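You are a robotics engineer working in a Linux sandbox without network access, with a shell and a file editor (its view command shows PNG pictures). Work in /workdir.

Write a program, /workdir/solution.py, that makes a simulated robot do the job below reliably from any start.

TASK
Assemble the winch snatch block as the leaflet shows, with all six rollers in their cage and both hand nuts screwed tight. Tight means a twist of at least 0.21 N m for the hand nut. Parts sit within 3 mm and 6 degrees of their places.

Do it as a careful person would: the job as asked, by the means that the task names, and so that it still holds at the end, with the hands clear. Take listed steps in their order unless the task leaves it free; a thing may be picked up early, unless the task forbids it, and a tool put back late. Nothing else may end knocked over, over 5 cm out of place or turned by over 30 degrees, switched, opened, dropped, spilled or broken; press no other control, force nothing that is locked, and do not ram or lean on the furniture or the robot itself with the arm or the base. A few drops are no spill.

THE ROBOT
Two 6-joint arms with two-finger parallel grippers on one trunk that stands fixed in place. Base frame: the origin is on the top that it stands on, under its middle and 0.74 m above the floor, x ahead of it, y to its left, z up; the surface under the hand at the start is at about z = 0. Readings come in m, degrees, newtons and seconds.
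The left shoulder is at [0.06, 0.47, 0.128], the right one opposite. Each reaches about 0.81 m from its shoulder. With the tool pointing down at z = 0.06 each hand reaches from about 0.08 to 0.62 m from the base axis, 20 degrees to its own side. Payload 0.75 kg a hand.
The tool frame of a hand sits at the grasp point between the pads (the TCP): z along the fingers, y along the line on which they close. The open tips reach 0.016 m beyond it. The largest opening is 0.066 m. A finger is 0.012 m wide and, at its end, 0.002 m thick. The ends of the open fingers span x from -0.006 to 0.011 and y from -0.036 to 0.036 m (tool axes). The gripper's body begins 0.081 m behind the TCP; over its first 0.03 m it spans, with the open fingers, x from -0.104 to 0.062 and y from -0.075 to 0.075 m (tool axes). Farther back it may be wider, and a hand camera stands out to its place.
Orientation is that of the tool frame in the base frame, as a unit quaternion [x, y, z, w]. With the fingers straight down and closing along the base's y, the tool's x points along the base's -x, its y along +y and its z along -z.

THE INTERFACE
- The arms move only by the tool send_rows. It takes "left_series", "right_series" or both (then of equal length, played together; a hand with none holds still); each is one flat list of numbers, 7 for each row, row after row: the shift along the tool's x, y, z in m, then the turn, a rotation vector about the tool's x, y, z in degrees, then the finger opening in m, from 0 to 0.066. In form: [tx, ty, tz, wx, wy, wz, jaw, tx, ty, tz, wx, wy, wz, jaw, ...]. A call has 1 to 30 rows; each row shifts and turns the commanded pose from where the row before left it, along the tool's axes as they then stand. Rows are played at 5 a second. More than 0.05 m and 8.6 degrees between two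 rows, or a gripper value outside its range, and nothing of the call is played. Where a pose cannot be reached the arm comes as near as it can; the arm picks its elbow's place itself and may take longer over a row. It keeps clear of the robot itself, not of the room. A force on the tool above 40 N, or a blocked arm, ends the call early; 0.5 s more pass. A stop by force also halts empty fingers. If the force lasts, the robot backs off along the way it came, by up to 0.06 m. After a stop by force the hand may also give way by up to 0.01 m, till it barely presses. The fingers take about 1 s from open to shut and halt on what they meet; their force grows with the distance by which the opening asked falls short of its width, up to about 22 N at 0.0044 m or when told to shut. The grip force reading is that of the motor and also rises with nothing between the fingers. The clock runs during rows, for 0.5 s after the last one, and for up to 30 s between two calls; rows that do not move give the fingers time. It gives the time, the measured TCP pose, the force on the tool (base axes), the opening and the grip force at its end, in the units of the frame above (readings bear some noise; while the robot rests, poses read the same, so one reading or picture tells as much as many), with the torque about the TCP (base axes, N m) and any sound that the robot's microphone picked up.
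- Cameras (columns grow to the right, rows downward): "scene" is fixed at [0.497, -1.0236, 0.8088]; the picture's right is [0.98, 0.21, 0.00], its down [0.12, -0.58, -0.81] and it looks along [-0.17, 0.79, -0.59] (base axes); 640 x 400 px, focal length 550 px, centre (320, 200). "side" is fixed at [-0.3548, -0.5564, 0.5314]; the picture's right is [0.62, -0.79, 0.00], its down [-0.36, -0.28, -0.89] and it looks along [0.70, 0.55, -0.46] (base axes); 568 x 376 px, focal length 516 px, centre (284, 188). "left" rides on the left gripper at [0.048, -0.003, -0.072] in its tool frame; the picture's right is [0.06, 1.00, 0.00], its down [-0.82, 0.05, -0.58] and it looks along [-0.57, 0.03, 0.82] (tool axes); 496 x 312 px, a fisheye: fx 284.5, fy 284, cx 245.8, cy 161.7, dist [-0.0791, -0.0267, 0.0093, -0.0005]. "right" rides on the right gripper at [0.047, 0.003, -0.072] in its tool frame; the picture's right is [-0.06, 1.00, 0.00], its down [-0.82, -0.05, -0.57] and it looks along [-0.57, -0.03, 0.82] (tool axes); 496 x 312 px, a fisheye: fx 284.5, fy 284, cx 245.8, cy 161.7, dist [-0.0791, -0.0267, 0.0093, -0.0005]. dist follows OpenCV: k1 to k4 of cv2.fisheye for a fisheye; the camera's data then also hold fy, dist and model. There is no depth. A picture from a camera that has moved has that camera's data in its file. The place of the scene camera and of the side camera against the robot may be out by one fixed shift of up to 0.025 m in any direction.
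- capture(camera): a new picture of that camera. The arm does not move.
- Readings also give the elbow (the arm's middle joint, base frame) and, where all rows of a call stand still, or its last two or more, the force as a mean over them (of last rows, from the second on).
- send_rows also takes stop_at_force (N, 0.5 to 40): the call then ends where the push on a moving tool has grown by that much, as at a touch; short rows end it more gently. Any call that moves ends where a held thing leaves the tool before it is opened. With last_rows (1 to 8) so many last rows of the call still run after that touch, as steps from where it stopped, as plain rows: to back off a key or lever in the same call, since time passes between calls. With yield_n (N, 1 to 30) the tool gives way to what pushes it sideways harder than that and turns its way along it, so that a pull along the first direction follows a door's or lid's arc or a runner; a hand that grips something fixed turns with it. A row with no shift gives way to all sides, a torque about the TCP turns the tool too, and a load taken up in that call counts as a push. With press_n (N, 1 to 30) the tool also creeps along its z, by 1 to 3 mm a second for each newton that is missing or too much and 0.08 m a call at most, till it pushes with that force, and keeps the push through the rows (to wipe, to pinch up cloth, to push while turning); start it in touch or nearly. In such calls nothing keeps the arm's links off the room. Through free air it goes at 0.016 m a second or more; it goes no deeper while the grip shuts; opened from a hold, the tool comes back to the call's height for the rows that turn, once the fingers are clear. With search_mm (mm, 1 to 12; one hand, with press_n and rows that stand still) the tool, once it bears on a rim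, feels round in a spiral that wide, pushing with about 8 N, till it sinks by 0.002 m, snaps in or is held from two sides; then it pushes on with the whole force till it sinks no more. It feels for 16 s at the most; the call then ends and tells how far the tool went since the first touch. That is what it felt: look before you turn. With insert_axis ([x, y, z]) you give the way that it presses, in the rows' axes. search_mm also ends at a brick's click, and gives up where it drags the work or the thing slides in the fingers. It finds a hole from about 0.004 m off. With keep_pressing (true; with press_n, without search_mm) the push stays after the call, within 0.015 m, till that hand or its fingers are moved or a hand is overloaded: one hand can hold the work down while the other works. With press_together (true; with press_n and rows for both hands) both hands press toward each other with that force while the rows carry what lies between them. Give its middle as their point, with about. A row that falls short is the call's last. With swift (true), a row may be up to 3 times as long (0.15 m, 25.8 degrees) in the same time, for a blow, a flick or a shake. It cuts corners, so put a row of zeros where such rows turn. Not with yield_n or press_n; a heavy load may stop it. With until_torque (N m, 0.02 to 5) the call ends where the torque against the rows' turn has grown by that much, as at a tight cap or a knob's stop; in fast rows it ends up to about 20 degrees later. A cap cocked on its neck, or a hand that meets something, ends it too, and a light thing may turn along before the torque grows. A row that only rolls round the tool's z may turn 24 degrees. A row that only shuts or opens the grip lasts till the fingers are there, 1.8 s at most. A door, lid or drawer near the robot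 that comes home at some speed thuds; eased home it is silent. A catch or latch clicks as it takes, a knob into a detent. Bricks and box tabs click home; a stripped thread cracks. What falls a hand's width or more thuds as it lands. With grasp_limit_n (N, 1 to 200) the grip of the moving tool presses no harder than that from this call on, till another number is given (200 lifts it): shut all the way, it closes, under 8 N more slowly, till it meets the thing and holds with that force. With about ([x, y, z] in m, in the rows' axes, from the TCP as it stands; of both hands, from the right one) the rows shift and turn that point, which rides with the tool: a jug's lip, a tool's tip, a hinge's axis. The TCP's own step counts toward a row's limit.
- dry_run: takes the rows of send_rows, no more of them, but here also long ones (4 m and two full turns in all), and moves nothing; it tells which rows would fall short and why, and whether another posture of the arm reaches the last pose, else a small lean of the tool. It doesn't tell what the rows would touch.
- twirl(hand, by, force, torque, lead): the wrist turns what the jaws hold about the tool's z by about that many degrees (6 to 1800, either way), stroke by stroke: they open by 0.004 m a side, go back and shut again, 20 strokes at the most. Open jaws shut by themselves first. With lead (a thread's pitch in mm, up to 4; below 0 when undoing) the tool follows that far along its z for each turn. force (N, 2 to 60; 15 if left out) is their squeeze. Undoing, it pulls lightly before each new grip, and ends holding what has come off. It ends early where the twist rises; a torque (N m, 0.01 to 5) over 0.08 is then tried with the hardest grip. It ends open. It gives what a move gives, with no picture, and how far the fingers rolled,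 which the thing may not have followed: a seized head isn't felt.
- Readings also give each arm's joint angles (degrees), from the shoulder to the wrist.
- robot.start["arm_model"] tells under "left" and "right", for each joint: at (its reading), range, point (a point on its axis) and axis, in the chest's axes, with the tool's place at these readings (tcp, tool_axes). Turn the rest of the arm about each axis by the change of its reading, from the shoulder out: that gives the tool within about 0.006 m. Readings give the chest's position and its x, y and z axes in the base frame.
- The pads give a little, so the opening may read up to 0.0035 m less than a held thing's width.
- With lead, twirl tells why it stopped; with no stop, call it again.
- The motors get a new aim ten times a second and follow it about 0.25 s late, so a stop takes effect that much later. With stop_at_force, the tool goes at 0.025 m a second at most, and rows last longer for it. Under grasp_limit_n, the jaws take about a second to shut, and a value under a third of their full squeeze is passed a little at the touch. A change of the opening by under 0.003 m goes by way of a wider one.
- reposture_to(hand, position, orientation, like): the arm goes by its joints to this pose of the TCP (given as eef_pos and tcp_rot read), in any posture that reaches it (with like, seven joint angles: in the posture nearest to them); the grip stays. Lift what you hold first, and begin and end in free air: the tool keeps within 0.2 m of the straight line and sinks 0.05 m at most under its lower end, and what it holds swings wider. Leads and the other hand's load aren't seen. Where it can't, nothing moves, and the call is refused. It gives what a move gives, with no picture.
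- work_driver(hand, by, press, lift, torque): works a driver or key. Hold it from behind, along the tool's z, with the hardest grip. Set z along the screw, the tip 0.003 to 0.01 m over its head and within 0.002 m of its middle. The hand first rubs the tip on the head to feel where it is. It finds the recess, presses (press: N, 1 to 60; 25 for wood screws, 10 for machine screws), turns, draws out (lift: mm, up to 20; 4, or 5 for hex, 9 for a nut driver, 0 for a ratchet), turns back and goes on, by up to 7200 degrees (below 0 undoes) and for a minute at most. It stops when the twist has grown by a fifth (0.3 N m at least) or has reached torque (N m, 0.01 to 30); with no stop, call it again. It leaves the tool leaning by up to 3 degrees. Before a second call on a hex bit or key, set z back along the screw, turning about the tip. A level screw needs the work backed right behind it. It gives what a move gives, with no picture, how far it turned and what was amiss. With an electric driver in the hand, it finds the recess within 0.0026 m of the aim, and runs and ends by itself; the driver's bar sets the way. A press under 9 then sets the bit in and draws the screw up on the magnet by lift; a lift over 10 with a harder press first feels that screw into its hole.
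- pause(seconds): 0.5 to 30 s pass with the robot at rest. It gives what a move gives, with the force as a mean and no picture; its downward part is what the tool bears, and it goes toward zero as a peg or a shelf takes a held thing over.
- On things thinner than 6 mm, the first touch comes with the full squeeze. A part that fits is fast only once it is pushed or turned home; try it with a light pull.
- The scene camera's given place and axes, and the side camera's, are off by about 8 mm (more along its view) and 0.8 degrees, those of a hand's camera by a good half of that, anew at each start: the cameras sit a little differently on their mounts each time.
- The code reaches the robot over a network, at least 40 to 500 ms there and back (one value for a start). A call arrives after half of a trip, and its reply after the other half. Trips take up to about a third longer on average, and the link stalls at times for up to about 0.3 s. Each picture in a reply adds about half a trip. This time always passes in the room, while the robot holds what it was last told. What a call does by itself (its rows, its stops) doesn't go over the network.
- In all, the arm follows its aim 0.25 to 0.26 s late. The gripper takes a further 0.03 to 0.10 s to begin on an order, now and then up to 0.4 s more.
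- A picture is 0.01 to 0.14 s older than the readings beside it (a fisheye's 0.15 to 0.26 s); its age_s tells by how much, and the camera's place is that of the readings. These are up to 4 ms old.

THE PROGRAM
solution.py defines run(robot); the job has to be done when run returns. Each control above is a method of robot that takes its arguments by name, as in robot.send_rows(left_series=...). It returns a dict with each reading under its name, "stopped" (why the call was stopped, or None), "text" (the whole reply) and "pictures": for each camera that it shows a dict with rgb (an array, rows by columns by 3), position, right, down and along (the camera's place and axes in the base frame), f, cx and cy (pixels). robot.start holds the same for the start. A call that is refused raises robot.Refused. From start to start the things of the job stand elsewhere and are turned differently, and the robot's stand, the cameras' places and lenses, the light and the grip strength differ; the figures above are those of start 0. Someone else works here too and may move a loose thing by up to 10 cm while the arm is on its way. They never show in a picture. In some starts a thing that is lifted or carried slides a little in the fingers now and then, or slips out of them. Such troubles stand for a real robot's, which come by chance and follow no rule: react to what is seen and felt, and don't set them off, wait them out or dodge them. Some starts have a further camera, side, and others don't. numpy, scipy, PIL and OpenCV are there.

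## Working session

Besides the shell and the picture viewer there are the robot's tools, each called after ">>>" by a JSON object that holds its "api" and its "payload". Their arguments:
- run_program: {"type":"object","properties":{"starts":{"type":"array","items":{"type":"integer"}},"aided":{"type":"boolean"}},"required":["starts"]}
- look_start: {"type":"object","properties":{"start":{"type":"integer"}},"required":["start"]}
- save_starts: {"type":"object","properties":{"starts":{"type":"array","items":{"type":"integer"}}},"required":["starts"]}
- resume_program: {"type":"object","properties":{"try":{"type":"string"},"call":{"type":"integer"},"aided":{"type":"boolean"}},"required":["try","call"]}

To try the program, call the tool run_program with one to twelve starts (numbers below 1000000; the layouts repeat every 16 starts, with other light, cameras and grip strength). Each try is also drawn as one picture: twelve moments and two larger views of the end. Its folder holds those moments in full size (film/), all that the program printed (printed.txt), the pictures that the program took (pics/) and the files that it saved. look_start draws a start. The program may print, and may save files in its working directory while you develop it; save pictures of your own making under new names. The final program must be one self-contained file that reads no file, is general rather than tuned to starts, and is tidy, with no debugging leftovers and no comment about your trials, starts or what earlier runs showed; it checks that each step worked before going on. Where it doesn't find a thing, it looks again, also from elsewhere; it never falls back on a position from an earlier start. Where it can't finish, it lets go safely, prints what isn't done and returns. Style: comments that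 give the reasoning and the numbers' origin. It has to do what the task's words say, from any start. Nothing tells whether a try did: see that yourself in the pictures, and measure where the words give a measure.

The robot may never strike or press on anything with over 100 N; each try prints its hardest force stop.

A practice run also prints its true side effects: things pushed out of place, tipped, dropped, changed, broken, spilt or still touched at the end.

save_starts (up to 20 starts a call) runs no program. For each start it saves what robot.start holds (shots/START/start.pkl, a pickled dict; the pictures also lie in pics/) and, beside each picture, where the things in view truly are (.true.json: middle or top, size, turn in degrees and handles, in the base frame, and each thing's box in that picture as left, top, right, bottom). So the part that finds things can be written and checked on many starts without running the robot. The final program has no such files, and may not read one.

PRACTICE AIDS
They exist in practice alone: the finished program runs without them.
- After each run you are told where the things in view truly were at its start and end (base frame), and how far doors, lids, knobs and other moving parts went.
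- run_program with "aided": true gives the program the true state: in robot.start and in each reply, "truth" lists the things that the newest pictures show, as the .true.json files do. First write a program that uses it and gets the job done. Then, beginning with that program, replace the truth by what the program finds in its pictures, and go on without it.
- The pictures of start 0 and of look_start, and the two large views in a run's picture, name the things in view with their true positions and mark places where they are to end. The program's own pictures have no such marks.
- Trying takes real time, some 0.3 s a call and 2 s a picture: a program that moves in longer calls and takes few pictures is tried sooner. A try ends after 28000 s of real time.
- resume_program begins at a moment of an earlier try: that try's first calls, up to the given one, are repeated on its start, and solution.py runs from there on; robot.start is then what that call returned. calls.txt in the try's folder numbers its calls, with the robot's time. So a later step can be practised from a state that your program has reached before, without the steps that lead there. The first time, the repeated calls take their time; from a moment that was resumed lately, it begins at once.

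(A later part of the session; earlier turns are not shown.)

```bash
cd /workdir/dev; cat src/30_view.py src/40_fit.py src/45_search.py
```

```text
# ---------------------------------------------------------------------------- pictures

# Brightness and two colour differences; the latter weigh more, since shadows spare them.
OPPONENT = np.array([[0.58, 0.58, 0.58], [1.2, -1.2, 0], [0.6, 0.6, -1.2]], np.float32)
LEVELS = 32   # colours are kept as 16-bit integers with this many steps a grey level


def camera_pose(picture):
    axes = np.array([picture["right"], picture["down"], picture["along"]]).T
    return pose(np.array(picture["position"]) * 1000, Rotation.from_matrix(axes).as_matrix())


def sample(image, pixels):
    """The image at a two-dimensional array of pixel positions; zero outside it."""
    return cv2.remap(image, np.ascontiguousarray(pixels, np.float32), None, cv2.INTER_LINEAR)


class View:
    """One picture of a hand's fisheye camera, with the arm's readings at that moment."""

    def __init__(self, arm, picture):
        self.arm, self.q, self.opening = arm, arm.q, arm.opening
        self.focal = np.array([picture["f"], picture["fy"]])
        self.centre = np.array([picture["cx"], picture["cy"]])
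        self.distortion = [*picture["dist"][::-1], 1]
        # A root curve evens out the contrast between shade and glare.
        tones = 24 * np.sqrt(np.asarray(picture["rgb"], np.float32) + 15)
        colours = cv2.GaussianBlur(tones @ OPPONENT.T, (0, 0), 0.8)
        self.colours = (colours * LEVELS).astype(np.int16)
        self.grain = np.median(length(np.diff(colours[:150], axis=1)))
        self.place()

    def camera_with(self, errors):
        hand = self.arm.linkage.true_pose(self.q, errors)
        return hand @ pose(axes=rot(errors[MOUNT])) @ self.arm.mount

    def place(self):
        """Works out where the camera stood, and which pixels the fingers leave clear."""
        self.hand = self.arm.linkage.true_pose(self.q)
        self.camera = self.camera_with(self.arm.linkage.errors)
        clear = np.zeros(self.colours.shape[:2], np.uint8)
        cv2.circle(clear, tuple(self.centre.astype(int).tolist()), 272, 1, -1)   # the lens's rim
        for side in (-1, 1):
            corners = finger_corners(self.opening, side)
            for lower, upper in zip(corners, corners[1:]):
                pixels = self.project(apply(self.hand, np.linspace(lower, upper, 5)))
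                cv2.fillConvexPoly(clear, cv2.convexHull(np.int32(pixels.reshape(-1, 2))), 0)
        self.clear = cv2.erode(clear, np.ones((7, 7), np.uint8), borderValue=0)

    def project(self, points, camera=None):
        camera = self.camera if camera is None else camera
        local = (points - camera[:3, 3]) @ camera[:3, :3]
        off_axis = np.hypot(local[..., 0], local[..., 1]) + 1e-9
        angle = np.minimum(np.arctan2(off_axis, local[..., 2]), 1.35)
        scale = angle * np.polyval(self.distortion, angle * angle) / off_axis
        return self.centre + self.focal * local[..., :2] * scale[..., None]

    def faces(self, position, radius):
        """Whether a thing of this size is at least partly in the picture, and not too aslant."""
        sight = position - self.camera[:3, 3]
        beyond = abs(self.project(position) - self.centre) - self.centre
        return (beyond < self.focal * radius / length(sight)).all() and -sight[2] > 0.6 * length(sight)

    def outline(self, edges, frame):
        """Where edge points of a body lie: in space, in the picture, and the normals there."""
        points, tangents = apply(frame, edges[:, :3]), edges[:, 3:6] @ frame[:3, :3].T
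        aside = np.cross(points - self.camera[:3, 3], tangents)
        points = points + aside * (edges[:, 6] / length(aside))[:, None]
        pixels = self.project(points)
        normals = (self.project(points + 0.1 * tangents) - pixels)[:, ::-1] * (1, -1)
        return points, pixels, normals / (length(normals)[:, None] + 1e-9)

    def visible_outline(self, part, others=()):
        """The same for those edge points that neither fingers nor parts hide."""
        points, pixels, normals = self.outline(part.shape.edges, part.pose)
        seen = np.flatnonzero(sample(self.clear, pixels[None])[0])
        sights = self.camera[:3, 3] - points[seen]
        steps = np.r_[1:10:1.5, 10:90:3][:, None, None]
        on_the_way = points[seen] + steps * sights / length(sights)[:, None]
        free = np.ones(len(seen), bool)
        for body in {part, *others}:
            if len(seen) and apart(body.pose, part.pose) < body.shape.radius + part.shape.radius + 30:
                free &= (body.distance(on_the_way) > np.where(steps[..., 0] < 9, -0.7, 0)).all(axis=0)
        return points[seen[free]], pixels[seen[free]], normals[seen[free]]

    def find_edges(self, pixels, normals, reach):
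        """Seeks an edge along each normal; gives its offset in pixels and its clarity, 0 to 1."""
        offsets = np.arange(-reach - 1, reach + 1.1, 0.5)
        line = pixels[:, None] + offsets[:, None] * normals[:, None]
        tangents = (normals[:, ::-1] * (1, -1))[:, None]
        left, middle, right = (sample(self.colours, line + 1.2 * s * tangents) / LEVELS
                               for s in (-1, 0, 1))
        profile = (left + middle + right) / 3
        slope = length(profile[:, 2:] - profile[:, :-2])
        askew = length(right - left)[:, 2:-2] / 2.4
        before, at, after, offsets = slope[:, :-2], slope[:, 1:-1], slope[:, 2:], offsets[2:-2]
        peaks = np.where((at >= before) & (at > after) & (at > 1.7 * askew), at, 0)
        best = np.arange(len(at)), (peaks * np.exp(-(offsets / reach) ** 2)).argmax(axis=1)
        vertex = (after - before)[best] / (4 * (2 * at - before - after)[best] + 1e-6)
        clarity = peaks[best] ** 4 / (peaks[best] ** 4 + (2.5 * self.grain) ** 4)
        return offsets[best[1]] + np.clip(vertex, -0.25, 0.25), clarity

    def plan(self, area, z, scale=1):
        """The picture laid onto an area (corner, size) at height z, at so many mm a pixel.

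        Gives the window of the area that it covers, the colours there and which are valid.
        """
        xs, ys = (corner + scale * (np.arange(size // (4 * scale)) * 4 + 1.5)
                  for corner, size in np.transpose(area))
        grid = np.stack([*np.meshgrid(xs, ys), np.full((len(ys), len(xs)), z)], axis=-1)
        # Beyond 50 degrees from the vertical a picture is too coarse to be of use.
        steep = length(grid - self.camera[:3, 3]) < (self.camera[2, 3] - z) / np.cos(50 * DEG)
        pixels = self.project(grid).astype(np.float32)
        x, y, w, h = np.maximum(cv2.boundingRect(sample(self.clear, pixels) * steep), (0, 0, 1, 1))
        pixels, steep = (cv2.resize(coarse[y:y + h, x:x + w], None, fx=4, fy=4)
                         for coarse in (pixels, steep.astype(np.uint8)))
        return (np.s_[4 * y:4 * (y + h), 4 * x:4 * (x + w)],
                sample(self.colours, pixels).astype(np.float32) / LEVELS,
                sample(self.clear, pixels) * steep)
# ------------------------------------------------------------- fitting parts to pictures

def spread(level=5.0, height=2.0, tilt=0.2, turn=10.0):
    """How far a pose may be off, as a twist; tilt and turn are given in degrees."""
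    return np.array([level, level, height, tilt * DEG, tilt * DEG, turn * DEG])


def edge_equations(view, part, others, reach, pivot):
    """For each visible edge point: how far off it is found, how clearly, and how its
    picture moves with a twist of the part about the pivot."""
    points, pixels, normals = view.visible_outline(part, others)
    if not len(points):
        return np.zeros(0), np.zeros(0), np.zeros((0, 6))
    shifted = view.project(points + 0.01 * np.eye(3)[:, None])
    by_shift = ((shifted - pixels) * normals).sum(axis=-1).T / 0.01
    return (*view.find_edges(pixels, normals, reach),
            np.c_[by_shift, np.cross(points - pivot, by_shift)])


def robust_step(slopes, misses, weights, scale, stiffness, pull):
    """Least squares that discounts misses beyond "scale", tied to "pull" by a prior."""
    step = np.zeros(len(pull))
    for widen in (3, 1.7, 1, 1):
        trust = weights / (1 + ((misses - slopes @ step) / (scale * widen)) ** 2)
        information = slopes.T @ (slopes * trust[:, None]) + stiffness
        step = np.linalg.solve(information, slopes.T @ (trust * misses) + stiffness @ pull)
    return step, information


def carry(parts, frame):
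    """Gives the first part this pose, and takes the others along."""
    move = frame @ inverse(parts[0].pose)
    for part in parts[1:]:
        part.pose = move @ part.pose
    parts[0].pose = frame


def refine(part, views, freedom, others=(), reaches=(4, 2.5, 1.5), riders=()):
    """Fits a part's pose to the edges in the pictures; gives the share of edges found.

    Riders are parts that move with it, and whose edges count too.
    """
    expected, bodies = part.pose, [part, *riders]
    for reach in reaches:
        misses, clarity, slopes = map(np.concatenate, zip(
            *(edge_equations(view, body, others, reach, part.position)
              for view in views for body in bodies)))
        step, _ = robust_step(slopes, misses, clarity, reach / 4, np.diag(freedom ** -2),
                              twist_between(part.pose, expected))
        carry(bodies, nudged(part.pose, step))
    # An edge is found to within 0.8 pixels, and chamfers blur its place by 0.3 mm.
    leeway = np.hypot(0.8, 0.3 * length(slopes[:, :3]))
    found = clarity * np.exp(-((misses - slopes @ step) / leeway) ** 2)
    # A part of which little is in view cannot earn full support.
    part.support = found.sum() / max(len(found), 0.4 * len(part.shape.edges))
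    part.evidence = found.sum() / (len(found) + len(part.shape.edges))
    return part.support


def edge_field(colours, grain, blur):
    """Each pixel's edge direction as a doubled-angle vector, of length 1 on a clear edge.

    Doubling the angle makes light-on-dark and dark-on-light alike, as steel requires.
    """
    smooth = cv2.GaussianBlur(colours, (0, 0), blur)
    gx, gy = (cv2.Sobel(smooth, cv2.CV_32F, *d, scale=1 / 8) for d in ((1, 0), (0, 1)))
    xx, yy, xy = (cv2.transform(a * b, np.ones((1, 3))) for a, b in ((gx, gx), (gy, gy), (gx, gy)))
    return np.dstack([xx - yy, 2 * xy]) / (xx + yy + np.float32(2 * grain / blur) ** 2)[..., None]


def doubled(normals):
    return np.c_[normals[:, 0] ** 2 - normals[:, 1] ** 2, 2 * normals[:, 0] * normals[:, 1]]


def shift_scores(view, points, normals, shifts, blur, clear=1):
    """How well an outline matches the picture's edges after each of these shifts in space."""
    field = edge_field(view.colours.astype(np.float32) / LEVELS, view.grain, blur)
    found = sample(field * np.atleast_3d(np.float32(clear)), view.project(points + shifts[:, None]))
    return (found * doubled(normals)).sum(axis=(1, 2))


def lattice(extents, step):
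    return np.array(list(itertools.product(
        *(step * np.arange(-(extent // step), extent // step + 1) for extent in extents))))


# -------------------------------------------------------------------------- calibration

def fit_mount(arm, views):
    """Finds where the camera sits from the outline of the fingers in its own pictures."""
    def outlines():
        return [(v, *v.outline(finger_edges(v.opening), v.hand)) for v in views]

    def shift_fingers(shift):
        arm.mount = pose(-shift) @ arm.mount
        for view in views:
            view.place()

    for extent, step, blur in ((13, 1.6, 3.5), (2, 0.5, 1.5)):
        shifts = lattice([extent] * 3, step)
        shift_fingers(shifts[np.argmax(sum(
            shift_scores(view, points[::2], normals[::2], shifts @ view.hand[:3, :3].T, blur)
            for view, points, _, normals in outlines()[::2]))])
    for reach in (3, 2):
        equations = []
        for view, points, pixels, normals in outlines():
            shifted = view.project(points + 0.01 * view.hand[:3, :3].T[:, None])
            equations.append((((shifted - pixels) * normals).sum(axis=-1).T / 0.01,
                              *view.find_edges(pixels, normals, reach)))
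        slopes, misses, clarity = map(np.concatenate, zip(*equations))
        shift_fingers(robust_step(slopes, misses, clarity, 0.5, np.eye(3), np.zeros(3))[0])


def camera_twists(view, arms):
    """How the camera moves, about the base's origin, with each error term of the arms."""
    errors = view.arm.linkage.errors
    moves = [view.camera_with(errors + step) @ inverse(view.camera)
             for step in 1e-4 * np.eye(len(errors))]
    own = np.array([twist_between(np.eye(4), move) for move in moves]).T / 1e-4
    return np.hstack([own * (arm is view.arm) for arm in arms])


def amend_errors(arms, views, step):
    for arm, own in zip(arms, np.split(step, len(arms))):
        planned = arm.linkage.readings_at(arm.plan)
        arm.linkage.errors = arm.linkage.errors + own
        arm.plan = arm.linkage.true_pose(planned)
    for view in views:
        view.place()


def matching_spots(views, z, reach):
    """Spots on the bench that two pictures both show: their indices and the two positions."""
    scale, half, plans = 2, 7, []
    for view in views:
        image = np.zeros((*BENCH[1, ::-1] // scale, 4), np.uint8)
        window, colours, valid = view.plan(BENCH, z, scale)
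        image[window] = np.dstack([np.clip(colours * 0.4 + (-50, 128, 128), 0, 255), valid])
        plans.append(image)
    reach //= scale
    border = half + reach
    for i, image in enumerate(plans):
        inner = cv2.erode(image[..., 3], np.ones((2 * half + 1,) * 2, np.uint8))
        inner = np.pad(inner[border:-border, border:-border], border) * open_bench(BENCH, scale)
        corners = cv2.goodFeaturesToTrack(image[..., 0], 30, 0.01, half, mask=inner, blockSize=5)
        for x, y in [] if corners is None else corners[:, 0].astype(int):
            patch = image[y - half:y + half + 1, x - half:x + half + 1, :3]
            for j in (j for j, other in enumerate(plans) if j != i and other[y, x, 3]):
                near = plans[j][y - border:y + border + 1, x - border:x + border + 1]
                likeness = cv2.matchTemplate(near[..., :3], patch, cv2.TM_CCOEFF_NORMED)
                _, peak, _, (u, v) = cv2.minMaxLoc(likeness)
                if (peak > 0.8 and 0 < min(u, v) and max(u, v) < 2 * reach
                        and near[v:v + 2 * half, u:u + 2 * half, 3].all()):
                    fine = [(c - a) / (2 * (2 * peak - a - c) + 1e-9)
                            for a, _, c in (likeness[v, u - 1:u + 2], likeness[v - 1:v + 2, u])]
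                    spots = np.array([(x, y), np.add((x + u - reach, y + v - reach), fine)])
                    yield (i, j), BENCH[0] + scale * spots


def calibrate_roughly(arms, views):
    """Sets the arms' error terms so that all pictures agree about the bench."""
    z = 12   # the usual height of a spot: most lie on parts and tray rims
    for reach in (44, 16, 8):
        twists = [camera_twists(view, arms) for view in views]
        slopes, misses = [], []
        for pair, spots in matching_spots(views, z, reach):
            moves, leans = [], []
            for k, point in zip(pair, np.c_[spots, (z, z)]):
                sight = point - views[k].camera[:3, 3]
                move = twists[k][:3] + np.cross(twists[k][3:].T, point).T
                leans.append(sight[:2] / sight[2])
                moves.append(move[:2] - np.outer(leans[-1], move[2]))
            # A spot's height is known to some 7 mm only, which blurs it along the parallax.
            parallax = leans[0] - leans[1]
            along = parallax / length(parallax)
            axes = np.array([along / np.hypot(1, 7 * length(parallax)), along[::-1] * (1, -1)])
            slopes.extend(axes @ (moves[0] - moves[1]))
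            misses.extend(axes @ (spots[1] - spots[0]))
        if len(misses) < 100:
            raise Setback("the hand cameras' pictures do not match up")
        step, _ = robust_step(np.array(slopes), np.array(misses), 0.5, reach / 12,
                              np.diag(np.tile(ERROR_SPREAD, len(arms)) ** -2),
                              -np.concatenate([arm.linkage.errors for arm in arms]))
        amend_errors(arms, views, step)


def calibrate_finely(arms, scenes, reaches=(3, 2, 1.5)):
    """Fits the error terms together with the parts' poses; a scene is (views, parts).

    That the parts rest level, at known heights, fixes the hands' tilt and height.
    """
    sightings = [(part, views, parts) for views, parts in scenes for part in parts]
    twists = {view: camera_twists(view, arms) for views, _ in scenes for view in views}
    spreads = [ERROR_SPREAD] * len(arms) + [spread(20, 0.5 + np.ptp(part.levels), 0.1)
                                            for part, *_ in sightings]
    stiffness, terms = np.diag(np.concatenate(spreads) ** -2), len(ERROR_SPREAD) * len(arms)
    for reach in reaches:
        equations, pull = [], [-arm.linkage.errors for arm in arms]
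        for k, (part, views, others) in enumerate(sightings):
            pull.append(twist_between(part.pose, resting_pose(part)))
            for view in views:
                misses, clarity, by_twist = edge_equations(view, part, others, reach, part.position)
                shift, turn = twists[view][:3], twists[view][3:]
                slopes = np.zeros((len(misses), len(stiffness)))
                slopes[:, :terms] = -by_twist @ np.r_[shift + np.cross(turn.T, part.position).T, turn]
                slopes[:, terms + 6 * k:terms + 6 * k + 6] = by_twist
                equations.append((slopes, misses, clarity))
        slopes, misses, clarity = map(np.concatenate, zip(*equations))
        # Neighbouring edge points share their errors, hence the low weight.
        step, _ = robust_step(slopes, misses, 0.3 * clarity, reach / 4, stiffness, np.concatenate(pull))
        amend_errors(arms, twists, step[:terms])
        for (part, *_), twist in zip(sightings, step[terms:].reshape(-1, 6)):
            part.pose = nudged(part.pose, twist)


def resting_pose(part):
    """The part's pose made level and put at the nearest height that it can rest at."""
    level = min(part.levels, key=lambda z: abs(z - part.position[2]))
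    return pose((*part.position[:2], level), rot_z(yaw_of(part.pose)))
# ------------------------------------------------------------------ searching for parts

class Search:
    """Looks for parts in an area, in several pictures at once.

    Laid onto the plane of a part's top face, the pictures agree on that face's rim,
    while stains, shadows and reflections fall apart and fade in the mean.
    """

    def __init__(self, views, area=BENCH):
        self.views, self.area, self.fields = views, np.array(area).astype(int), {}

    def field(self, z):
        z = 2 * round(z / 2)
        if z not in self.fields:
            total = np.zeros((*self.area[1, ::-1], 2), np.float32)
            count = np.full((*self.area[1, ::-1], 1), 0.5, np.float32)   # one picture is weak proof
            for view in self.views:
                window, colours, valid = view.plan(self.area, z)
                total[window] += edge_field(colours, view.grain, 0.9) * valid[..., None]
                count[window] += valid[..., None]
            self.fields[z] = (total / count * 127).astype(np.int8)
        return self.fields[z].astype(np.float32) / 127

    def likeness(self, edges, level):
        """A map of how well these edges match, for each place of their origin."""
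        spots, normals = seen_from_above(edges)
        half = int(abs(spots).max()) + 2
        result = 0
        for z in np.unique(edges[:, 2]):
            kernel, chosen = np.zeros((2 * half + 1, 2 * half + 1, 2), np.float32), edges[:, 2] == z
            x, y = np.round(spots[chosen] + half).astype(int).T
            np.add.at(kernel, (y, x), doubled(normals[chosen]) / len(edges))
            field = self.field(level + z)
            result = result + sum(cv2.filter2D(field[..., i], -1, kernel[..., i],
                                               borderType=cv2.BORDER_CONSTANT) for i in (0, 1))
        return result

    def best_turn(self, shape, position):
        turns = np.arange(0, shape.period + 1e-3, 1.5 / shape.radius)
        scores = np.zeros(len(turns))
        for z in np.unique(shape.top_view[:, 2]):
            field, edges = self.field(position[2] + z), shape.top_view[shape.top_view[:, 2] == z]
            for i, turn in enumerate(turns):
                spots, normals = seen_from_above(turned(edges, turn))
                found = sample(field, [spots + position[:2] - self.area[0]])[0]
                scores[i] += (found * doubled(normals)).sum()
        return turns[scores.argmax()]

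    def guesses(self, shape, known):
        """Likely poses, best first, away from the parts that are known to be elsewhere."""
        maps = np.array([np.max([self.likeness(edges, level) for edges in shape.patterns], axis=0)
                         for level in shape.levels])
        best = maps.max(axis=0) * open_bench(self.area)
        while best.max() > 0.12:
            y, x = np.unravel_index(best.argmax(), best.shape)
            cv2.circle(best, (int(x), int(y)), 7, 0, -1)
            position = np.r_[self.area[0] + (x, y), shape.levels[maps[:, y, x].argmax()]]
            if not any(part.covers(position, 4) for part in known):
                yield pose(position, rot_z(self.best_turn(shape, position) if shape.period else 0))

    def find(self, shape, count, known=(), height=1.5):
        """Up to so many parts of this shape, the best supported first."""
        candidates, found = [], []
        for guess in itertools.islice(self.guesses(shape, known), 2 * count + 2):
            candidates.append(Part(shape, guess))
            views = [view for view in self.views if view.faces(guess[:3, 3], shape.radius)]
            if views:
                refine(candidates[-1], views, spread(3, height), known)
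        for part in sorted(candidates, key=lambda part: -part.evidence):
            if not any(other.covers(part.position, 4) for other in found):
                found.append(part)
        return found[:count]
```

```bash
cd /workdir/dev; cat src/50_plan.py src/60_bench.py src/70_handle.py
```

```text
# ----------------------------------------------------------------- grips and clearances

def grip(z, width, at=(0, 0), yaws=range(0, 360, 15)):
    """Hand poses in a part's frame that close on so much width, with the tips at height z."""
    return width, [pose((*at, z), rot_z(yaw * DEG)) for yaw in yaws]


GRIPS = {
    # The cheek is gripped along its length, so that its weight cannot swivel it.
    UPPER_CHEEK: grip(7, 18, KNOB, (90, 270)),
    # A washer overhangs its riser; where it lies flat, the floor limits the depth.
    WASHER: grip(-2.5, 56),
    # The sheave is wider than the jaws. Gripped deeper, the inner finger would foul the stud.
    SHEAVE: (26, [turn @ pose((0, side * 41.8, 0)) for turn in grip(10, 0)[1] for side in (-1, 1)]),
    # These three end up flush in the sheave's bore, so they are held by their tops.
    RACE: grip(10, 32),
    CAGE: grip(12.5, 56, yaws=range(0, 360, 60)),
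    ROLLER: grip(10.5, 12),
    BUSH: grip(15, 24.4),
    EYE: grip(4, 18, (31, 0), (0, 180)),
    # A nut has to lie on the wrist's axis, which is not quite the fingertips' middle.
    NUT: (32, [turn @ pose((-HAND[0, 3], 0, 0)) for turn in grip(4, 0, yaws=np.arange(22.5, 360, 45))[1]]),
}
GRIPS.update({lying: grip(lying.height / 2 - 3, GRIPS[shape][0], yaws=(0, 180))
              for shape, lying in LYING.items()})
TRAVEL = 105   # fingertip height that carries any part clear over the studs, sag included


@functools.lru_cache(64)
def hand_points(opening):
    """Points on the fingers, and on the gripper's body with its camera, in the hand frame."""
    sections = np.array([np.interp(np.r_[0:12:2, 12:54:4, 64, 82], FINGER[:, 0], column)
                         for column in FINGER.T]).T
    fingers = [(x, side * (opening / 2 + y), z) for z, x0, x1, y0, y1 in sections for side in (-1, 1)
               for x in np.linspace(x0, x1, 5) for y in np.linspace(y0, y1, 2 + int(z / 15))]
    body = itertools.product((-65, 0, 60, 110), (-75, -25, 25, 75), (92, 132, 172))
    return np.array([*fingers, *body])


def clearance(points, parts, cap=8.0):
    """How near the points come to the parts or the furniture; beyond the cap all is alike."""
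    least = min(cap, furniture_distance(points).min())
    for part in parts:
        near = ((length(points[:, :2] - part.position[:2]) < part.shape.radius + cap)
                & (points[:, 2] < part.position[2] + part.shape.height + cap))
        if near.any():
            least = min(least, part.distance(points[near]).min())
    return least


def rating(arm, hand, openings, parts):
    """How good a pose is to work in, lower being better; infinite if it will not do."""
    if not (arm.linkage.reaches(hand) and arm.linkage.reaches(raised(hand, 45))):
        return np.inf
    room = min(clearance(apply(hand, hand_points(opening)), parts) for opening in openings)
    if room < 0.3:
        return np.inf
    stretch = 45 * DEG / (arm.linkage.readings_at(hand)[2] - arm.linkage.crank)
    return 12 / (room + 1) + arm.polar(hand)[3] ** 2 / 3 + tilt_of(hand) / (4 * DEG) + stretch ** 3
# ---------------------------------------------------------------------------- the bench

# Hand stations (x, y, yaw, lean) 180 mm up, from which the cameras see every reachable
# place about three times. The wide spread of turns is what the calibration needs.
SURVEY = {
    "left": [(450, 350, -90, 30), (450, 245, -170, 15), (270, 175, -150, 15), (210, 175, -180, 30),
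             (240, 105, -120, 30), (210, 35, 0, 30), (450, 70, 90, 30), (330, 315, 60, 30),
             (300, 315, 90, 15)],
    "right": [(300, -315, -60, 30), (480, -280, -60, 15), (390, -210, -30, 15), (180, -210, 0, 30),
              (180, -35, 0, 30), (240, -35, 120, 15), (240, -105, 120, 30), (270, -175, 150, 15),
              (420, -35, 180, 30), (420, -245, 90, 15), (480, -315, 90, 30), (360, -315, 90, 30)],
}
KIT = {LOWER_CHEEK: 1, UPPER_CHEEK: 1, SHEAVE: 1, WASHER: 2, EYE: 1, CAGE: 1, RACE: 1, NUT: 2,
       BUSH: 1, ROLLER: 6}   # large before small, as large parts have roller-like details
SEEN = 0.35   # parts get a support of 0.5 to 0.9, chance matches of that size 0.1 to 0.3


class Bench:
    """What lies where, and moving the arms among it."""

    def __init__(self, robot):
        self.robot = robot
        self.arms = [Arm(robot, side) for side in SURVEY]
        self.trays, self.loose = [], []
        self.mirages = []   # what looked like a part from afar, but not from close by
        self.dice = np.random.default_rng(0)
        self.block = []   # the assembled parts, from the lower cheek on

    def others(self, part=None):
        return [other for other in self.trays + self.loose + self.block if other is not part]

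    def nearest_arm(self, place):
        return min(self.arms, key=lambda arm: arm.polar(place)[0])

    def floor(self, position):
        """Height of the bench or tray under a place."""
        return 4 * any(tray.distance([*position[:2], tray.position[2]]) < 0 for tray in self.trays)

    def travel(self, arm, goal):
        """Goes up, across and down to the goal, with the other arm out of the way."""
        for other in self.arms:
            if other is not arm and abs(other.polar(other.hand)[1]) > 8 * DEG:
                self.park(other)
        self._cross(arm, goal)

    def park(self, arm):
        self._cross(arm, arm.from_polar(300, 0, 200, 0))

    def _cross(self, arm, goal):
        up, over = (raised(hand, max(0, TRAVEL - hand[2, 3])) for hand in (arm.plan, goal))
        # If the camera's bracket would brush something, the hand turns at mid-reach instead.
        detour = [arm.from_polar(380, np.clip(bearing, -55 * DEG, 55 * DEG), z + 20, roll)
                  for _, bearing, z, roll, *_ in map(arm.polar, (up, over))]
        for stations in ([up, over], [up, *detour, over]):
            path = arm.way([*stations, goal], 25 if arm.load else 35)
            if min(clearance(apply(hand, hand_points(OPEN)), ()) for hand in path[2:-2] or path) > 0:
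                break
        arm.lead = np.zeros(2)
        arm.follow(path, rest=2)

    def survey(self, turn=0):
        views = []
        for arm in self.arms:
            for x, y, yaw, lean in SURVEY[arm.side]:
                self.travel(arm, pose((x, y, 180), rot_z((yaw + turn) * DEG) @ rot_y(lean * DEG)))
                views.append(arm.look())
        return views

    def look_round(self, place):
        """A search in pictures from above a place, which reach some 120 mm beyond it."""
        arm = self.nearest_arm(place)
        radius, bearing = arm.polar(place)[:2]
        views = []
        for roll in np.array([-144, -72, 0, 72, 144]) * DEG:
            stations = (arm.from_polar(np.clip(radius, 220, 500) - back, bearing, 150, roll)
                        @ pose((-25, 0, 0)) for back in range(0, 120, 20))
            for hand in stations:
                if arm.linkage.reaches(hand) and clearance(apply(hand, hand_points(OPEN)), ()) > 5:
                    self.travel(arm, hand)
                    views.append(arm.look())
                    break
        return Search(views, (place[:2, 3] - 160, (320, 320)))

    def restock(self, search, height=2):
        """Adds those of the missing parts that the search shows, upright or fallen over."""
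        for shape, count in KIT.items():
            for kind in filter(None, (shape, LYING.get(shape))):
                known = self.loose + self.block
                missing = count - sum(part.shape.upright is shape for part in known)
                known += [part for part in self.mirages if part.shape is kind]
                if missing:
                    found = search.find(kind, missing, known, height)
                    self.loose += [part for part in found if part.evidence > SEEN]
                    for part in found:
                        note("found", part, [], part.evidence, kind is not shape)

    def take_stock(self):
        """Calibrates both arms on a survey, and finds the trays and the parts in it."""
        views = self.survey()
        for arm in self.arms:
            fit_mount(arm, [view for view in views if view.arm is arm])
        calibrate_roughly(self.arms, views)
        # The parts that are found serve to calibrate better, which makes a second search surer.
        for height in (6, 2):
            search = Search(views)
            self.trays, self.loose = search.find(TRAY, 2, height=height), []
            self.restock(search, height)
            self.scenes = [(views, self.landmarks(self.loose, 1.5 * height))]
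            calibrate_finely(self.arms, self.scenes)

    def landmarks(self, parts, tolerance):
        """Copies of the parts that rest level at a plausible height."""
        result = []
        for part in map(copy.copy, parts):
            floor = self.floor(part.position)
            part.levels = [z for z in {floor, *part.shape.levels} if (z == floor or floor and z > 4)
                           and abs(z - part.position[2]) < tolerance]
            if part.levels and part.shape is not EYE:
                result.append(part)
        return result
# ----------------------------------------------------------------------- handling parts

# How far the hand can lean over the bench, towards its camera and away from it.
STEEPEST = np.array([-50, 34]) * DEG
# A leaning hand reaches 3.7 mm farther for each degree.
FERRY_LEANS = np.array([0, -12, 12, -24, 24, 34]) * DEG


def locate(parts, view, others, extent):
    """Slides parts over the bench, as one, to where the picture shows them best."""
    points, _, normals = map(np.concatenate, zip(*(view.visible_outline(p, others) for p in parts)))
    if len(points):
        shifts = lattice((extent, extent, 0), 0.7)
        scores = shift_scores(view, points, normals, shifts, 1.5, view.clear)
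        carry(parts, pose(shifts[scores.argmax()]) @ parts[0].pose)


def turns(period):
    """A full circle of turns in steps of this period; with none, in steps of 15 degrees."""
    return [pose(axes=rot_z(a)) for a in np.arange(0, 2 * np.pi - 1e-6, period or 15 * DEG)]


class Grip(NamedTuple):
    cost: float
    arm: Arm
    hold: np.ndarray   # the hand's pose in the part's frame
    opening: float     # of the fingers on their way in


class Handler(Bench):
    """Picks parts up and sets them down."""

    def grips(self, part, arms, leans=(0,)):
        """The usable grips, best first."""
        width, holds = GRIPS[part.shape]
        lowest, result = self.floor(part.position) + 0.3 - part.position[2], []
        for arm, hold, lean, play in itertools.product(arms, holds, leans, (14, 7)):
            hold = hold @ pose((0, 0, 2), rot_y(lean)) @ pose((0, 0, -2))
            hold[2, 3] = max(hold[2, 3], lowest + 5 * abs(np.sin(lean)))
            opening = min(width + play, OPEN)
            cost = rating(arm, part.pose @ hold, (width, opening), self.others(part)) + 7 / play
            if cost < np.inf:
                result.append(Grip(cost, arm, hold, opening))
        return sorted(result, key=first)

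    def best_turn(self, arm, part, hold, place):
        """The rating of the handiest way to bring a part to a place, and its turn there."""
        opening = GRIPS[part.shape][0] + 5
        return min(((rating(arm, raised(place @ turn @ hold, 4), (opening,), self.others(part)), turn)
                    for turn in turns(part.shape.period)), key=first)

    def pick(self, part, grip):
        _, arm, hold, opening = grip
        note("pick", part, [], arm.side, grip.cost, arm.polar(part.pose @ hold)[0], tilt_of(hold) / DEG)
        width, others = GRIPS[part.shape][0], self.others(part)

        def sight(extent):
            view = arm.look()
            locate([part], view, others, extent)
            refine(part, [view], spread(3, 0.7, 1.5 if part.shape is EYE else 0.2), others)
            note("sighted", part, [view])
            if part.support < SEEN:
                raise Setback(f"the {part.shape.name} is not where it was")

        # One picture shows the whole part, and a second shows it from just above.
        arm.jaw = OPEN
        self.travel(arm, raised(part.pose @ hold, 45 + min(part.shape.radius, 60)))
        sight(5)
        arm.approach(raised(part.pose @ hold, min(part.shape.height - hold[2, 3] + 8, 22)))
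        sight(2.5)
        arm.fingers(opening)
        if arm.lower(part.pose @ hold) > 2.5:
            raise Setback(f"the fingers met something on their way round the {part.shape.name}")
        arm.fingers(0)
        if not arm.grips(width):
            arm.fingers(opening)
            raise Setback(f"the fingers did not close on the {part.shape.name}")
        held = inverse(arm.hand) @ part.pose
        # The fingers have centred the part between them.
        arm.load, arm.held = part, pose((0, -apply(held, hold[:3, 3])[1], 0)) @ held
        note("closed", None, [], pz(arm.held), arm.opening)
        arm.rise(25)

    def release(self, arm, play=8):
        part = arm.load
        part.pose, arm.load = arm.hand @ arm.held, None
        arm.fingers(GRIPS[part.shape][0] + play)
        arm.rise(45)

    def free_places(self, part, taker):
        """Random poses on the bare bench with room for the part, and their cost; best first."""
        spots = self.dice.uniform((100, -440, 0), (500, 440, 0), (6000, 3))
        grip_point = GRIPS[part.shape][1][0][:2, 3] * bool(part.shape.period)
        places = np.array([pose(spot, rot_z(self.dice.uniform(0, 2 * np.pi))) for spot in spots])
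        places = places @ pose((*-grip_point, 0))
        room = np.inf
        for x, y, _, radius, *_ in part.shape.tubes:
            centres = (places @ (x, y, 2, 1))[:, :3]
            nearest = np.min([other.distance(centres + (0, 0, other.position[2]))
                              for other in self.others(part)], axis=0)
            room = np.minimum(room, np.minimum(nearest, furniture_distance(centres) - 20) - radius)
        reach = length((spots - taker.linkage.shoulder)[:, :2])
        costs = ((reach - 400) / 100) ** 4 + 60 / np.clip(room, 1, 40)
        return [(costs[i], places[i]) for i in np.argsort(costs) if room[i] > 8]

    def set_down(self, arm, taker):
        """Stands the held part on the bench, where the taking arm can get at it."""
        part, hold = arm.load, inverse(arm.held)
        # A part that was picked up lying stays some degrees aslant, and rocks upright when let go.
        lean = np.arctan2(-hold[2, 0], hold[2, 2])
        hold = hold @ pose(axes=rot_y(np.clip(lean, *STEEPEST) - lean))
        hold[2, 3] = max(hold[2, 3], 0)
        openings = (GRIPS[part.shape][0] + 8,)
        options = ((cost + rating(arm, place @ hold, openings, self.others(part)), place @ hold)
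                   for cost, place in self.free_places(part, taker))
        usable = list(itertools.islice((option for option in options if option[0] < np.inf), 40))
        if not usable:
            raise Setback(f"there is no room to set the {part.shape.name} down")
        goal = min(usable, key=first)[1]
        self.travel(arm, raised(goal, 45))
        left = arm.lower(raised(goal, -8), pace=3, free=36)
        self.release(arm)
        note("setdown", part, [], left - 8)
        part.pose = pose((*part.position[:2], 0), rot_z(yaw_of(part.pose)))

    def fetch(self, part, place, leans):
        """Picks the part up with a hand that can bring it to the place, and gives that arm.

        If no hand can do both, or the part has fallen over, it is first stood somewhere else.
        """
        taker = self.nearest_arm(place)
        for _ in range(4):
            fallen = part.shape is not part.shape.upright
            grips = self.grips(part, self.arms, STEEPEST if fallen else leans)
            if fallen and grips:
                arm = grips[0].arm
                self.pick(part, grips[0])
                arm.held = min((arm.held @ turn @ part.shape.tipped for turn in turns(np.pi)), key=tilt_of)
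                part.shape = part.shape.upright
            else:
                grip = self.through_grip(part, place, grips)
                if grip:
                    self.pick(part, grip)
                    return grip.arm
                grips = (self.grips(part, [taker], FERRY_LEANS) or self.grips(part, self.arms, FERRY_LEANS))
                if not grips:
                    break
                arm = grips[0].arm
                self.pick(part, grips[0])
            self.set_down(arm, taker)
        raise Setback(f"there is no way to grip the {part.shape.name}")

    def through_grip(self, part, place, grips):
        """The grip that serves best both for picking the part up and at the place, if any."""
        best, placing = Grip(20, None, None, 0), {}
        for grip in grips:
            # Grips that differ only by a turn of the part into itself place it alike.
            kind = (grip.arm, *inverse(grip.hold)[:3, 2:].round(1).flat, round(wrap(yaw_of(grip.hold), part.shape.period or DEG), 1))
            if kind not in placing:
                placing[kind] = self.best_turn(grip.arm, part, grip.hold, place)[0]
            best = min(best, grip._replace(cost=grip.cost + placing[kind]), key=first)
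        return best.arm and best
```

```bash
cd /workdir/dev; cat src/80_build.py h_base.py h_asm.py h_nut.py withstate.sh build.sh lg.sh; head -c 600 h_state.py
```

```text
# ------------------------------------------------------------------------- the assembly

class Step(NamedTuple):
    """One part's way into the block; all heights count from the lower cheek's underside."""
    shape: Shape
    seat: tuple           # where it ends
    gate: float           # the height at which the fit becomes close
    tips: float = 0       # the fingertips stay above this; the part falls the rest of the way
    guides: tuple = ()    # the parts, loose themselves, that it has to be centred on


STEPS = [
    Step(WASHER, (0, 0, 8), 41, 13),
    Step(SHEAVE, (0, 0, 12), 17),
    Step(RACE, (0, 0, 12), 41),
    Step(CAGE, (0, 0, 12), 34, 34, (RACE, SHEAVE)),
    *(Step(ROLLER, tuple(polar(22.4, a, 14)), 34, 35, (RACE, SHEAVE, CAGE)) for a in PRONGS - 30 * DEG),
    Step(WASHER, (0, 0, 34), 41, 34),
    Step(BUSH, (*STUD_2, 8), 41),
    Step(EYE, (*STUD_2, 8), 38, 22, (BUSH,)),
    Step(UPPER_CHEEK, (0, 0, 38), 43),
]
STUD_TOP = 63


class Assembler(Handler):

    def study_cheek(self):
        """Looks at the lower cheek from close by, so that the calibration is best there."""
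        cheek, views = next(part for part in self.loose if part.shape is LOWER_CHEEK), []
        arm = self.nearest_arm(cheek.pose)
        radius, bearing = arm.polar(cheek.pose @ pose((30, 0, 0)))[:2]
        for roll, height in ((-120, 85), (-40, 110), (40, 85), (120, 110)):
            hand = arm.from_polar(radius, bearing, height, roll * DEG)
            if rating(arm, hand, (OPEN,), ()) < np.inf:
                self.travel(arm, hand)
                views.append(arm.look())
                refine(cheek, views[-1:], spread(3, 0.5))
                note("cheek", cheek, views)
        self.scenes.append((views, [cheek]))
        calibrate_finely(self.arms, self.scenes)
        note("cheek", cheek, views)
        self.loose.remove(cheek)
        self.block.append(cheek)

    def seat(self, step):
        """Where the step's part belongs, as the block stands now."""
        frame = self.block[0].pose
        guides = [part for part in self.block if part.shape in step.guides]
        if step.shape is ROLLER:
            frame = pose(frame[:3, 3], rot_z(yaw_of(guides[-1].pose)))
        stud = apply(frame, (*(STUD_2 if step.shape is EYE else MAIN_STUD), 0))
        shift = np.mean([part.position - stud for part in guides] or [np.zeros(3)], axis=0)
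        return pose(shift * (1, 1, 0)) @ frame @ pose(step.seat)

    def track_block(self, view, step):
        """Updates the block's pose, as every touch may shift it, and those of the guides."""
        others = self.block + [view.arm.load] * bool(view.arm.load)
        locate(self.block, view, others, 3)
        refine(self.block[0], [view], spread(2, 0.05, 0.02, 2), others, riders=self.block[1:])
        note("block", self.block + [view.arm.load] * bool(view.arm.load), [view])
        if self.block[0].support < 0.25:
            raise Setback("the block is not where it was")
        for part in self.block:
            if part.shape in step.guides:
                refine(part, [view], spread(0.3, 0.02, 0.02, 3), others, (3, 1.5))
                note("guide", None, [], part.shape.name, part.support, pz(inverse(self.block[0].pose) @ part.pose))

    def check_load(self, arm, view):
        """Measures how the part lies in the fingers."""
        part = arm.load
        slid = Part(part.shape, view.hand @ arm.held)
        part.pose = slid.pose
        refine(part, [view], spread(1, 0.3, 0.3, 3), self.block, (6, 3, 2))
        locate([slid], view, self.block, 6)
        refine(slid, [view], spread(3, 4, 4, 5), self.block, (6, 4, 3, 2))
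        note("held", part, [view], arm.opening, slid.support, twist_between(arm.held, inverse(view.hand) @ slid.pose) / (1, 1, 1, DEG, DEG, DEG))
        if part.support < SEEN:
            raise Setback(f"the {part.shape.name} has slipped")
        arm.held = inverse(view.hand) @ part.pose

    def install(self, step, part):
        leans = np.array([0, -12, 12] if step.shape in (RACE, ROLLER, BUSH, EYE) else [0]) * DEG
        arm = self.fetch(part, raised(self.seat(step), 10), leans)
        hold = inverse(arm.held)
        drop = max(-1.0, step.tips + 5 * np.sin(tilt_of(hold)) - step.seat[2] - hold[2, 3])
        arm.held = arm.held @ inverse(self.best_turn(arm, part, hold, raised(self.seat(step), drop))[1])

        def hand_at(height):
            return raised(self.seat(step), height - step.seat[2]) @ inverse(arm.held)

        def sight():
            view = arm.look()
            self.check_load(arm, view)
            self.track_block(view, step)

        self.travel(arm, hand_at(STUD_TOP + 30))
        arm.approach(hand_at(STUD_TOP + 9))
        sight()
        arm.lower(hand_at(step.gate + 10), pace=8)
        for attempt in range(8):
            sight()
            aside = pose(polar(0.6 * (attempt > 1), attempt * 2.4))
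            short = arm.lower(aside @ hand_at(step.gate - 5), pace=3)
            if short < 2:
                short = arm.lower(hand_at(step.seat[2] + drop))
            note("SHORT", None, [], part.shape.name, attempt, (arm.hand @ arm.held)[2, 3] - self.block[0].position[2])
            if -arm.miss(hand_at(step.seat[2] + drop))[2] < 3:
                break
            arm.rise(10)
        else:
            raise Setback(f"the {part.shape.name} does not go in")
        self.release(arm, 5)
        arm.jaw = OPEN
        arm.rise(10)
        view = arm.look()
        part.pose = self.seat(step)
        self.loose.remove(part)
        self.block.append(part)
        self.track_block(view, step)
        refine(part, [view], spread(1, 1, 1, 5), self.block)
        note("SEATED", self.block[::-1], [view], pz(inverse(self.block[0].pose) @ part.pose))

    def take(self, shape):
        """A loose part of this shape; if none is known, the bench is surveyed afresh."""
        for turn in (12, -12, None):
            parts = [part for part in self.loose if part.shape.upright is shape]
            if parts:
                return max(parts, key=lambda part: part.evidence)
            if turn:
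                self.restock(Search(self.survey(turn)))
        raise LookupError(f"no {shape.name} is to be seen")

    def recover(self, part):
        """Frees the hands after a setback, and looks for the part that was being handled."""
        for arm in self.arms:
            if arm.load:
                part.pose = arm.hand @ arm.held
                arm.fingers(0)
                if arm.opening < 3:
                    arm.load = None
            if arm.hand[2, 3] < TRAVEL - 10:
                arm.rise(TRAVEL - arm.hand[2, 3])
            if arm.load:
                self.set_down(arm, arm)
            arm.jaw = OPEN
        if part in self.loose:
            self.loose.remove(part)
            self.restock(self.look_round(part.pose))

    def persist(self, task, step):
        for _ in range(5):
            part = self.take(step.shape)
            try:
                return task(step, part)
            except Setback as setback:
                note("SETBACK", None, [], setback)
                self.recover(part)
        raise LookupError(f"the {step.shape.name} would not go in")
import pickle, sys, time, types, os
np.set_printoptions(precision=2,suppress=True,linewidth=200)
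LOG=open('log.txt','w',buffering=1); NPIC=[0]; CALLS=[0]
_vi=View.__init__
def _vinit(self,arm,picture):
    _vi(self,arm,picture); self.n=NPIC[0]; NPIC[0]+=1; self.png=cv2.imencode('.png',np.ascontiguousarray(picture['rgb'][...,::-1]))[1]
    pickle.dump(dict(side=arm.side,reply={k:v for k,v in arm.reply.items() if k not in('pictures','text')},pic={k:v for k,v in picture.items() if k!='rgb'},png=self.png,errors=arm.linkage.errors,mount=arm.mount),open(f'view{self.n:03d}.pkl','wb'))
View.__init__=_vinit
def fmt(x):
    if isinstance(x,(float,np.floating)): return f'{x:.2f}'
    if isinstance(x,(list,tuple,np.ndarray)): return '['+' '.join(f'{v:.1f}' if isinstance(v,(float,np.floating)) else fmt(v) for v in x)+']'
    return str(x)
def pz(f): return fmt(f[:3,3])+fmt(np.r_[rotvec(f[:3,:3]@rot_z(-yaw_of(f)))[:2],yaw_of(f)]/DEG)
NOTES=[]
def note(what,part,views,*more):
    parts=[] if part is None else part if isinstance(part,list) else [part]
    t=f'c{CALLS[0]} {what} '+(f'v{views[-1].n} ' if views else '')
    for p in parts[:1]: t+=f'{p.shape.name} s{p.support:.2f} {pz(p.pose)} '+(f'inhand {pz(inverse(views[-1].hand)@p.pose)} ' if views and what in('closed','fit','lifted','held') else '')
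    print(t+' '.join(map(fmt,more)),file=LOG)
    NOTES.append((CALLS[0],what,[v.n for v in views],[(p.shape.name,p.pose.copy()) for p in parts])); pickle.dump(NOTES,open('notes.pkl','wb'))
class Counting:
    def __init__(s,r): s.r=r; s.start=r.start; s.Refused=r.Refused
    def __getattr__(s,n):
        f=getattr(s.r,n)
        def g(**k):
            CALLS[0]+=1; r=f(**k)
            if r.get('stopped') or 'out of reach' in r.get('text','') or n=='twirl' or 'sound' in r.get('text','').lower() or 'heard' in r.get('text','').lower():
                print(f'c{CALLS[0]} !!',n,r.get('stopped'),'|',' / '.join(l for l in r['text'].split('\n') if not l.startswith(('left_','right_','chest')))[:500],file=LOG)
            return r
        return g
SHAPES={v.name:v for v in list(globals().values()) if isinstance(v,Shape)}
for v in LYING.values(): v.name='lying '+v.name; SHAPES[v.name]=v
def save_state(b,tag):
    P=lambda L:[(p.shape.name,p.pose,p.support,p.evidence) for p in L]
    d=dict(arms=[({k:v for k,v in a.__dict__.items() if k not in('robot','linkage','reply','load')},a.linkage.__dict__) for a in b.arms],trays=P(b.trays),loose=P(b.loose),block=P(b.block),calls=CALLS[0],npic=NPIC[0])
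    pickle.dump(d,open(f'state_{tag}.pkl','wb')); print(f'c{CALLS[0]} STATE {tag} cpu {time.process_time():.0f}',file=LOG)
def load_state(cls,robot,path):
    d=pickle.load(open(path,'rb')); b=cls.__new__(cls); b.robot=robot; b.arms=[]; b.scenes=[]; b.mirages=[]; b.dice=np.random.default_rng(0); CALLS[0]=d['calls']; NPIC[0]=d['npic']
    for ad,ld in d['arms']:
        a=Arm.__new__(Arm); a.__dict__.update(ad); a.robot=robot; a.load=None; a.linkage=Linkage.__new__(Linkage); a.linkage.__dict__.update(ld); a.reply={}; b.arms.append(a)
    for k in('trays','loose','block'):
        L=[]
        for n,f,su,ev in d[k]: p=Part(SHAPES[n],f); p.support=su; p.evidence=ev; L.append(p)
        setattr(b,k,L)
    return b
def run(robot):
    import traceback
    try: main(robot)
    except Exception: traceback.print_exc(file=LOG); print('HARNESS CAUGHT',traceback.format_exc().split('\n')[-2])
TRACE=open('trace.pkl','wb',buffering=0); _sd=Arm._send
def _send2(self,aims,**k):
    try: _sd(self,aims,**k)
    finally: pickle.dump((CALLS[0],self.side,self.linkage.joints(self.aim),self.q,self.hand,self.reply[self.side+'_wrist_force'],self.opening,bool(self.load)),TRACE)
Arm._send=_send2
def main(robot):
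    pickle.dump(robot.start,open('start.pkl','wb'))
    b=Assembler(Counting(robot)); b.take_stock()
    save_state(b,'stock')
    b.study_cheek(); save_state(b,'s0')
    for i,step in enumerate(STEPS):
        b.persist(b.install,step); save_state(b,f's{i+1}')
def main(robot):
    R=Counting(robot); d=STATE
    import io,base64,zlib
    open('st.pkl','wb').write(zlib.decompress(base64.b64decode(d)))
    b=load_state(Assembler,R,'st.pkl')
    for stud,lead in ((MAIN_STUD,1.5),(STUD_2,3)):
        step=Step(NUT,(*stud,44),63); part=b.take(NUT)
        arm=b.fetch(part,raised(b.seat(step),10),[0])
        arm.held=arm.held@inverse(b.best_turn(arm,part,inverse(arm.held),b.seat(step))[1])
        at=lambda h:raised(b.seat(step),h-44)@inverse(arm.held)
        b.travel(arm,at(100)); arm.approach(at(76))
        v=arm.look(); b.check_load(arm,v); b.track_block(v,step)
        arm.lower(at(55),pace=3)
        note('NUTZ',None,[],(arm.hand@arm.held)[2,3]); arm.look()
        for k in range(5):
            r=R.twirl(hand=arm.side,by=(360,720,1440,1440,1440)[k],lead=lead,torque=0.3); arm._take(r)
            print(r['text'],file=LOG); print({k:v for k,v in r.items() if not k.startswith(('left','right','text','chest'))},file=LOG)
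            note('twirled',None,[],pz(inverse(b.seat(step))@arm.hand@arm.held),arm.opening); v=arm.look()
            if 'twist' in r['text']: break
        arm.aim,arm.plan,arm.load=arm.read,arm.hand,None; arm.jaw=50; arm.rise(50); arm.look()
#!/bin/bash
# withstate.sh RUN TAG harness... : embeds a saved state
python3 -c "
import base64,zlib,sys
open('/workdir/dev/h_state.py','w').write('STATE=%r\n'%base64.b64encode(zlib.compress(open('/workdir/runs/$1/state_$2.pkl','rb').read())))"
grep "STATE $2 " /workdir/runs/$1/log.txt; shift; shift; /workdir/dev/build.sh h_base.py h_state.py "$@"
#!/bin/bash
# usage: build.sh [harness.py]  -> /workdir/solution.py ; dev/lib.py is the same without harness
cd /workdir/dev
python3 - "$@" <<'P'
import glob,sys
src='\n\n\n'.join(open(f).read().strip('\n') for f in sorted(glob.glob('src/*.py')))+'\n'
open('lib.py','w').write(src)
for h in sys.argv[1:]: src+='\n\n'+open(h).read()
compile(src,'solution.py','exec')
open('../solution.py','w').write(src)
P
#!/bin/bash
# lg.sh RUN from to : compact log between calls
python3 - "$@" <<'P'
import sys,re,glob
f=glob.glob('/workdir/runs/'+sys.argv[1])[0]+'/log.txt'; a,b=int(sys.argv[2]),int(sys.argv[3]); out='';last=''
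for l in open(f):
    m=re.match(r'c(\d+) (\S+) (.*)',l)
    if not m or not a<=int(m[1])<=b or m[2]=='found': continue
    if m[2] in('lower','settle') and m[2]==last: out+=' '+m[3]
    else: out+='\n'+l.rstrip()[:170]
    last=m[2]
print(re.sub(r'(\] -?\d+)\.\d\d',r'\1',out))
P
STATE=b'eJzFmXkglFsbwK2VLVeLhEJahOrSTfTRea1dZA8pjDGGwZhhZsgS15qlSeFtI2VPolTadOuomyVrtqKdRNap7BHfi7rpfnL56zt/eOc985znPL/nec55zhmBXMe7xdkmmz8qw+TC09zoqA0qM/lCd3YgokwuMtGRgT1oRLwDyhSmeLq5+2zGEag04mY3TzLDGU+j4X1QJj+ORiRQKXQGzZPAQONQJvekJMpcSHGYEolD9dnCUE12ezQcNUVl9Nn1ufS5DqEkXia3A8PHnTgxiMNRGY2MmPqek8muihoaGuqNY23yjz4bA7WP1Aw0ydPwRj6yABJIllZu2Ad2iCpGhF+9BE+A6DxaCAOxG1LQTjcmwHTNe30O4yzwm3qRrzQlAtodGYtiSZgiN4zuf7a/fAkwl54IH8uOAHfX+lbmfGCBBoeg1Et9lgjbrO0DQDEzmOweKImHxD/BRFr8jWgB9iIcqfnrSOAtdu9WFmwzy9Ed838Brier5giY9YP2QpeUsZYccFAxdkWQVz9I8IlKaFj9AU5qXEh1J1KcKU7oLsQ4cHIqJrcb1ZPCmGGiKddhUwUuoiqqf+i7BNcN
```

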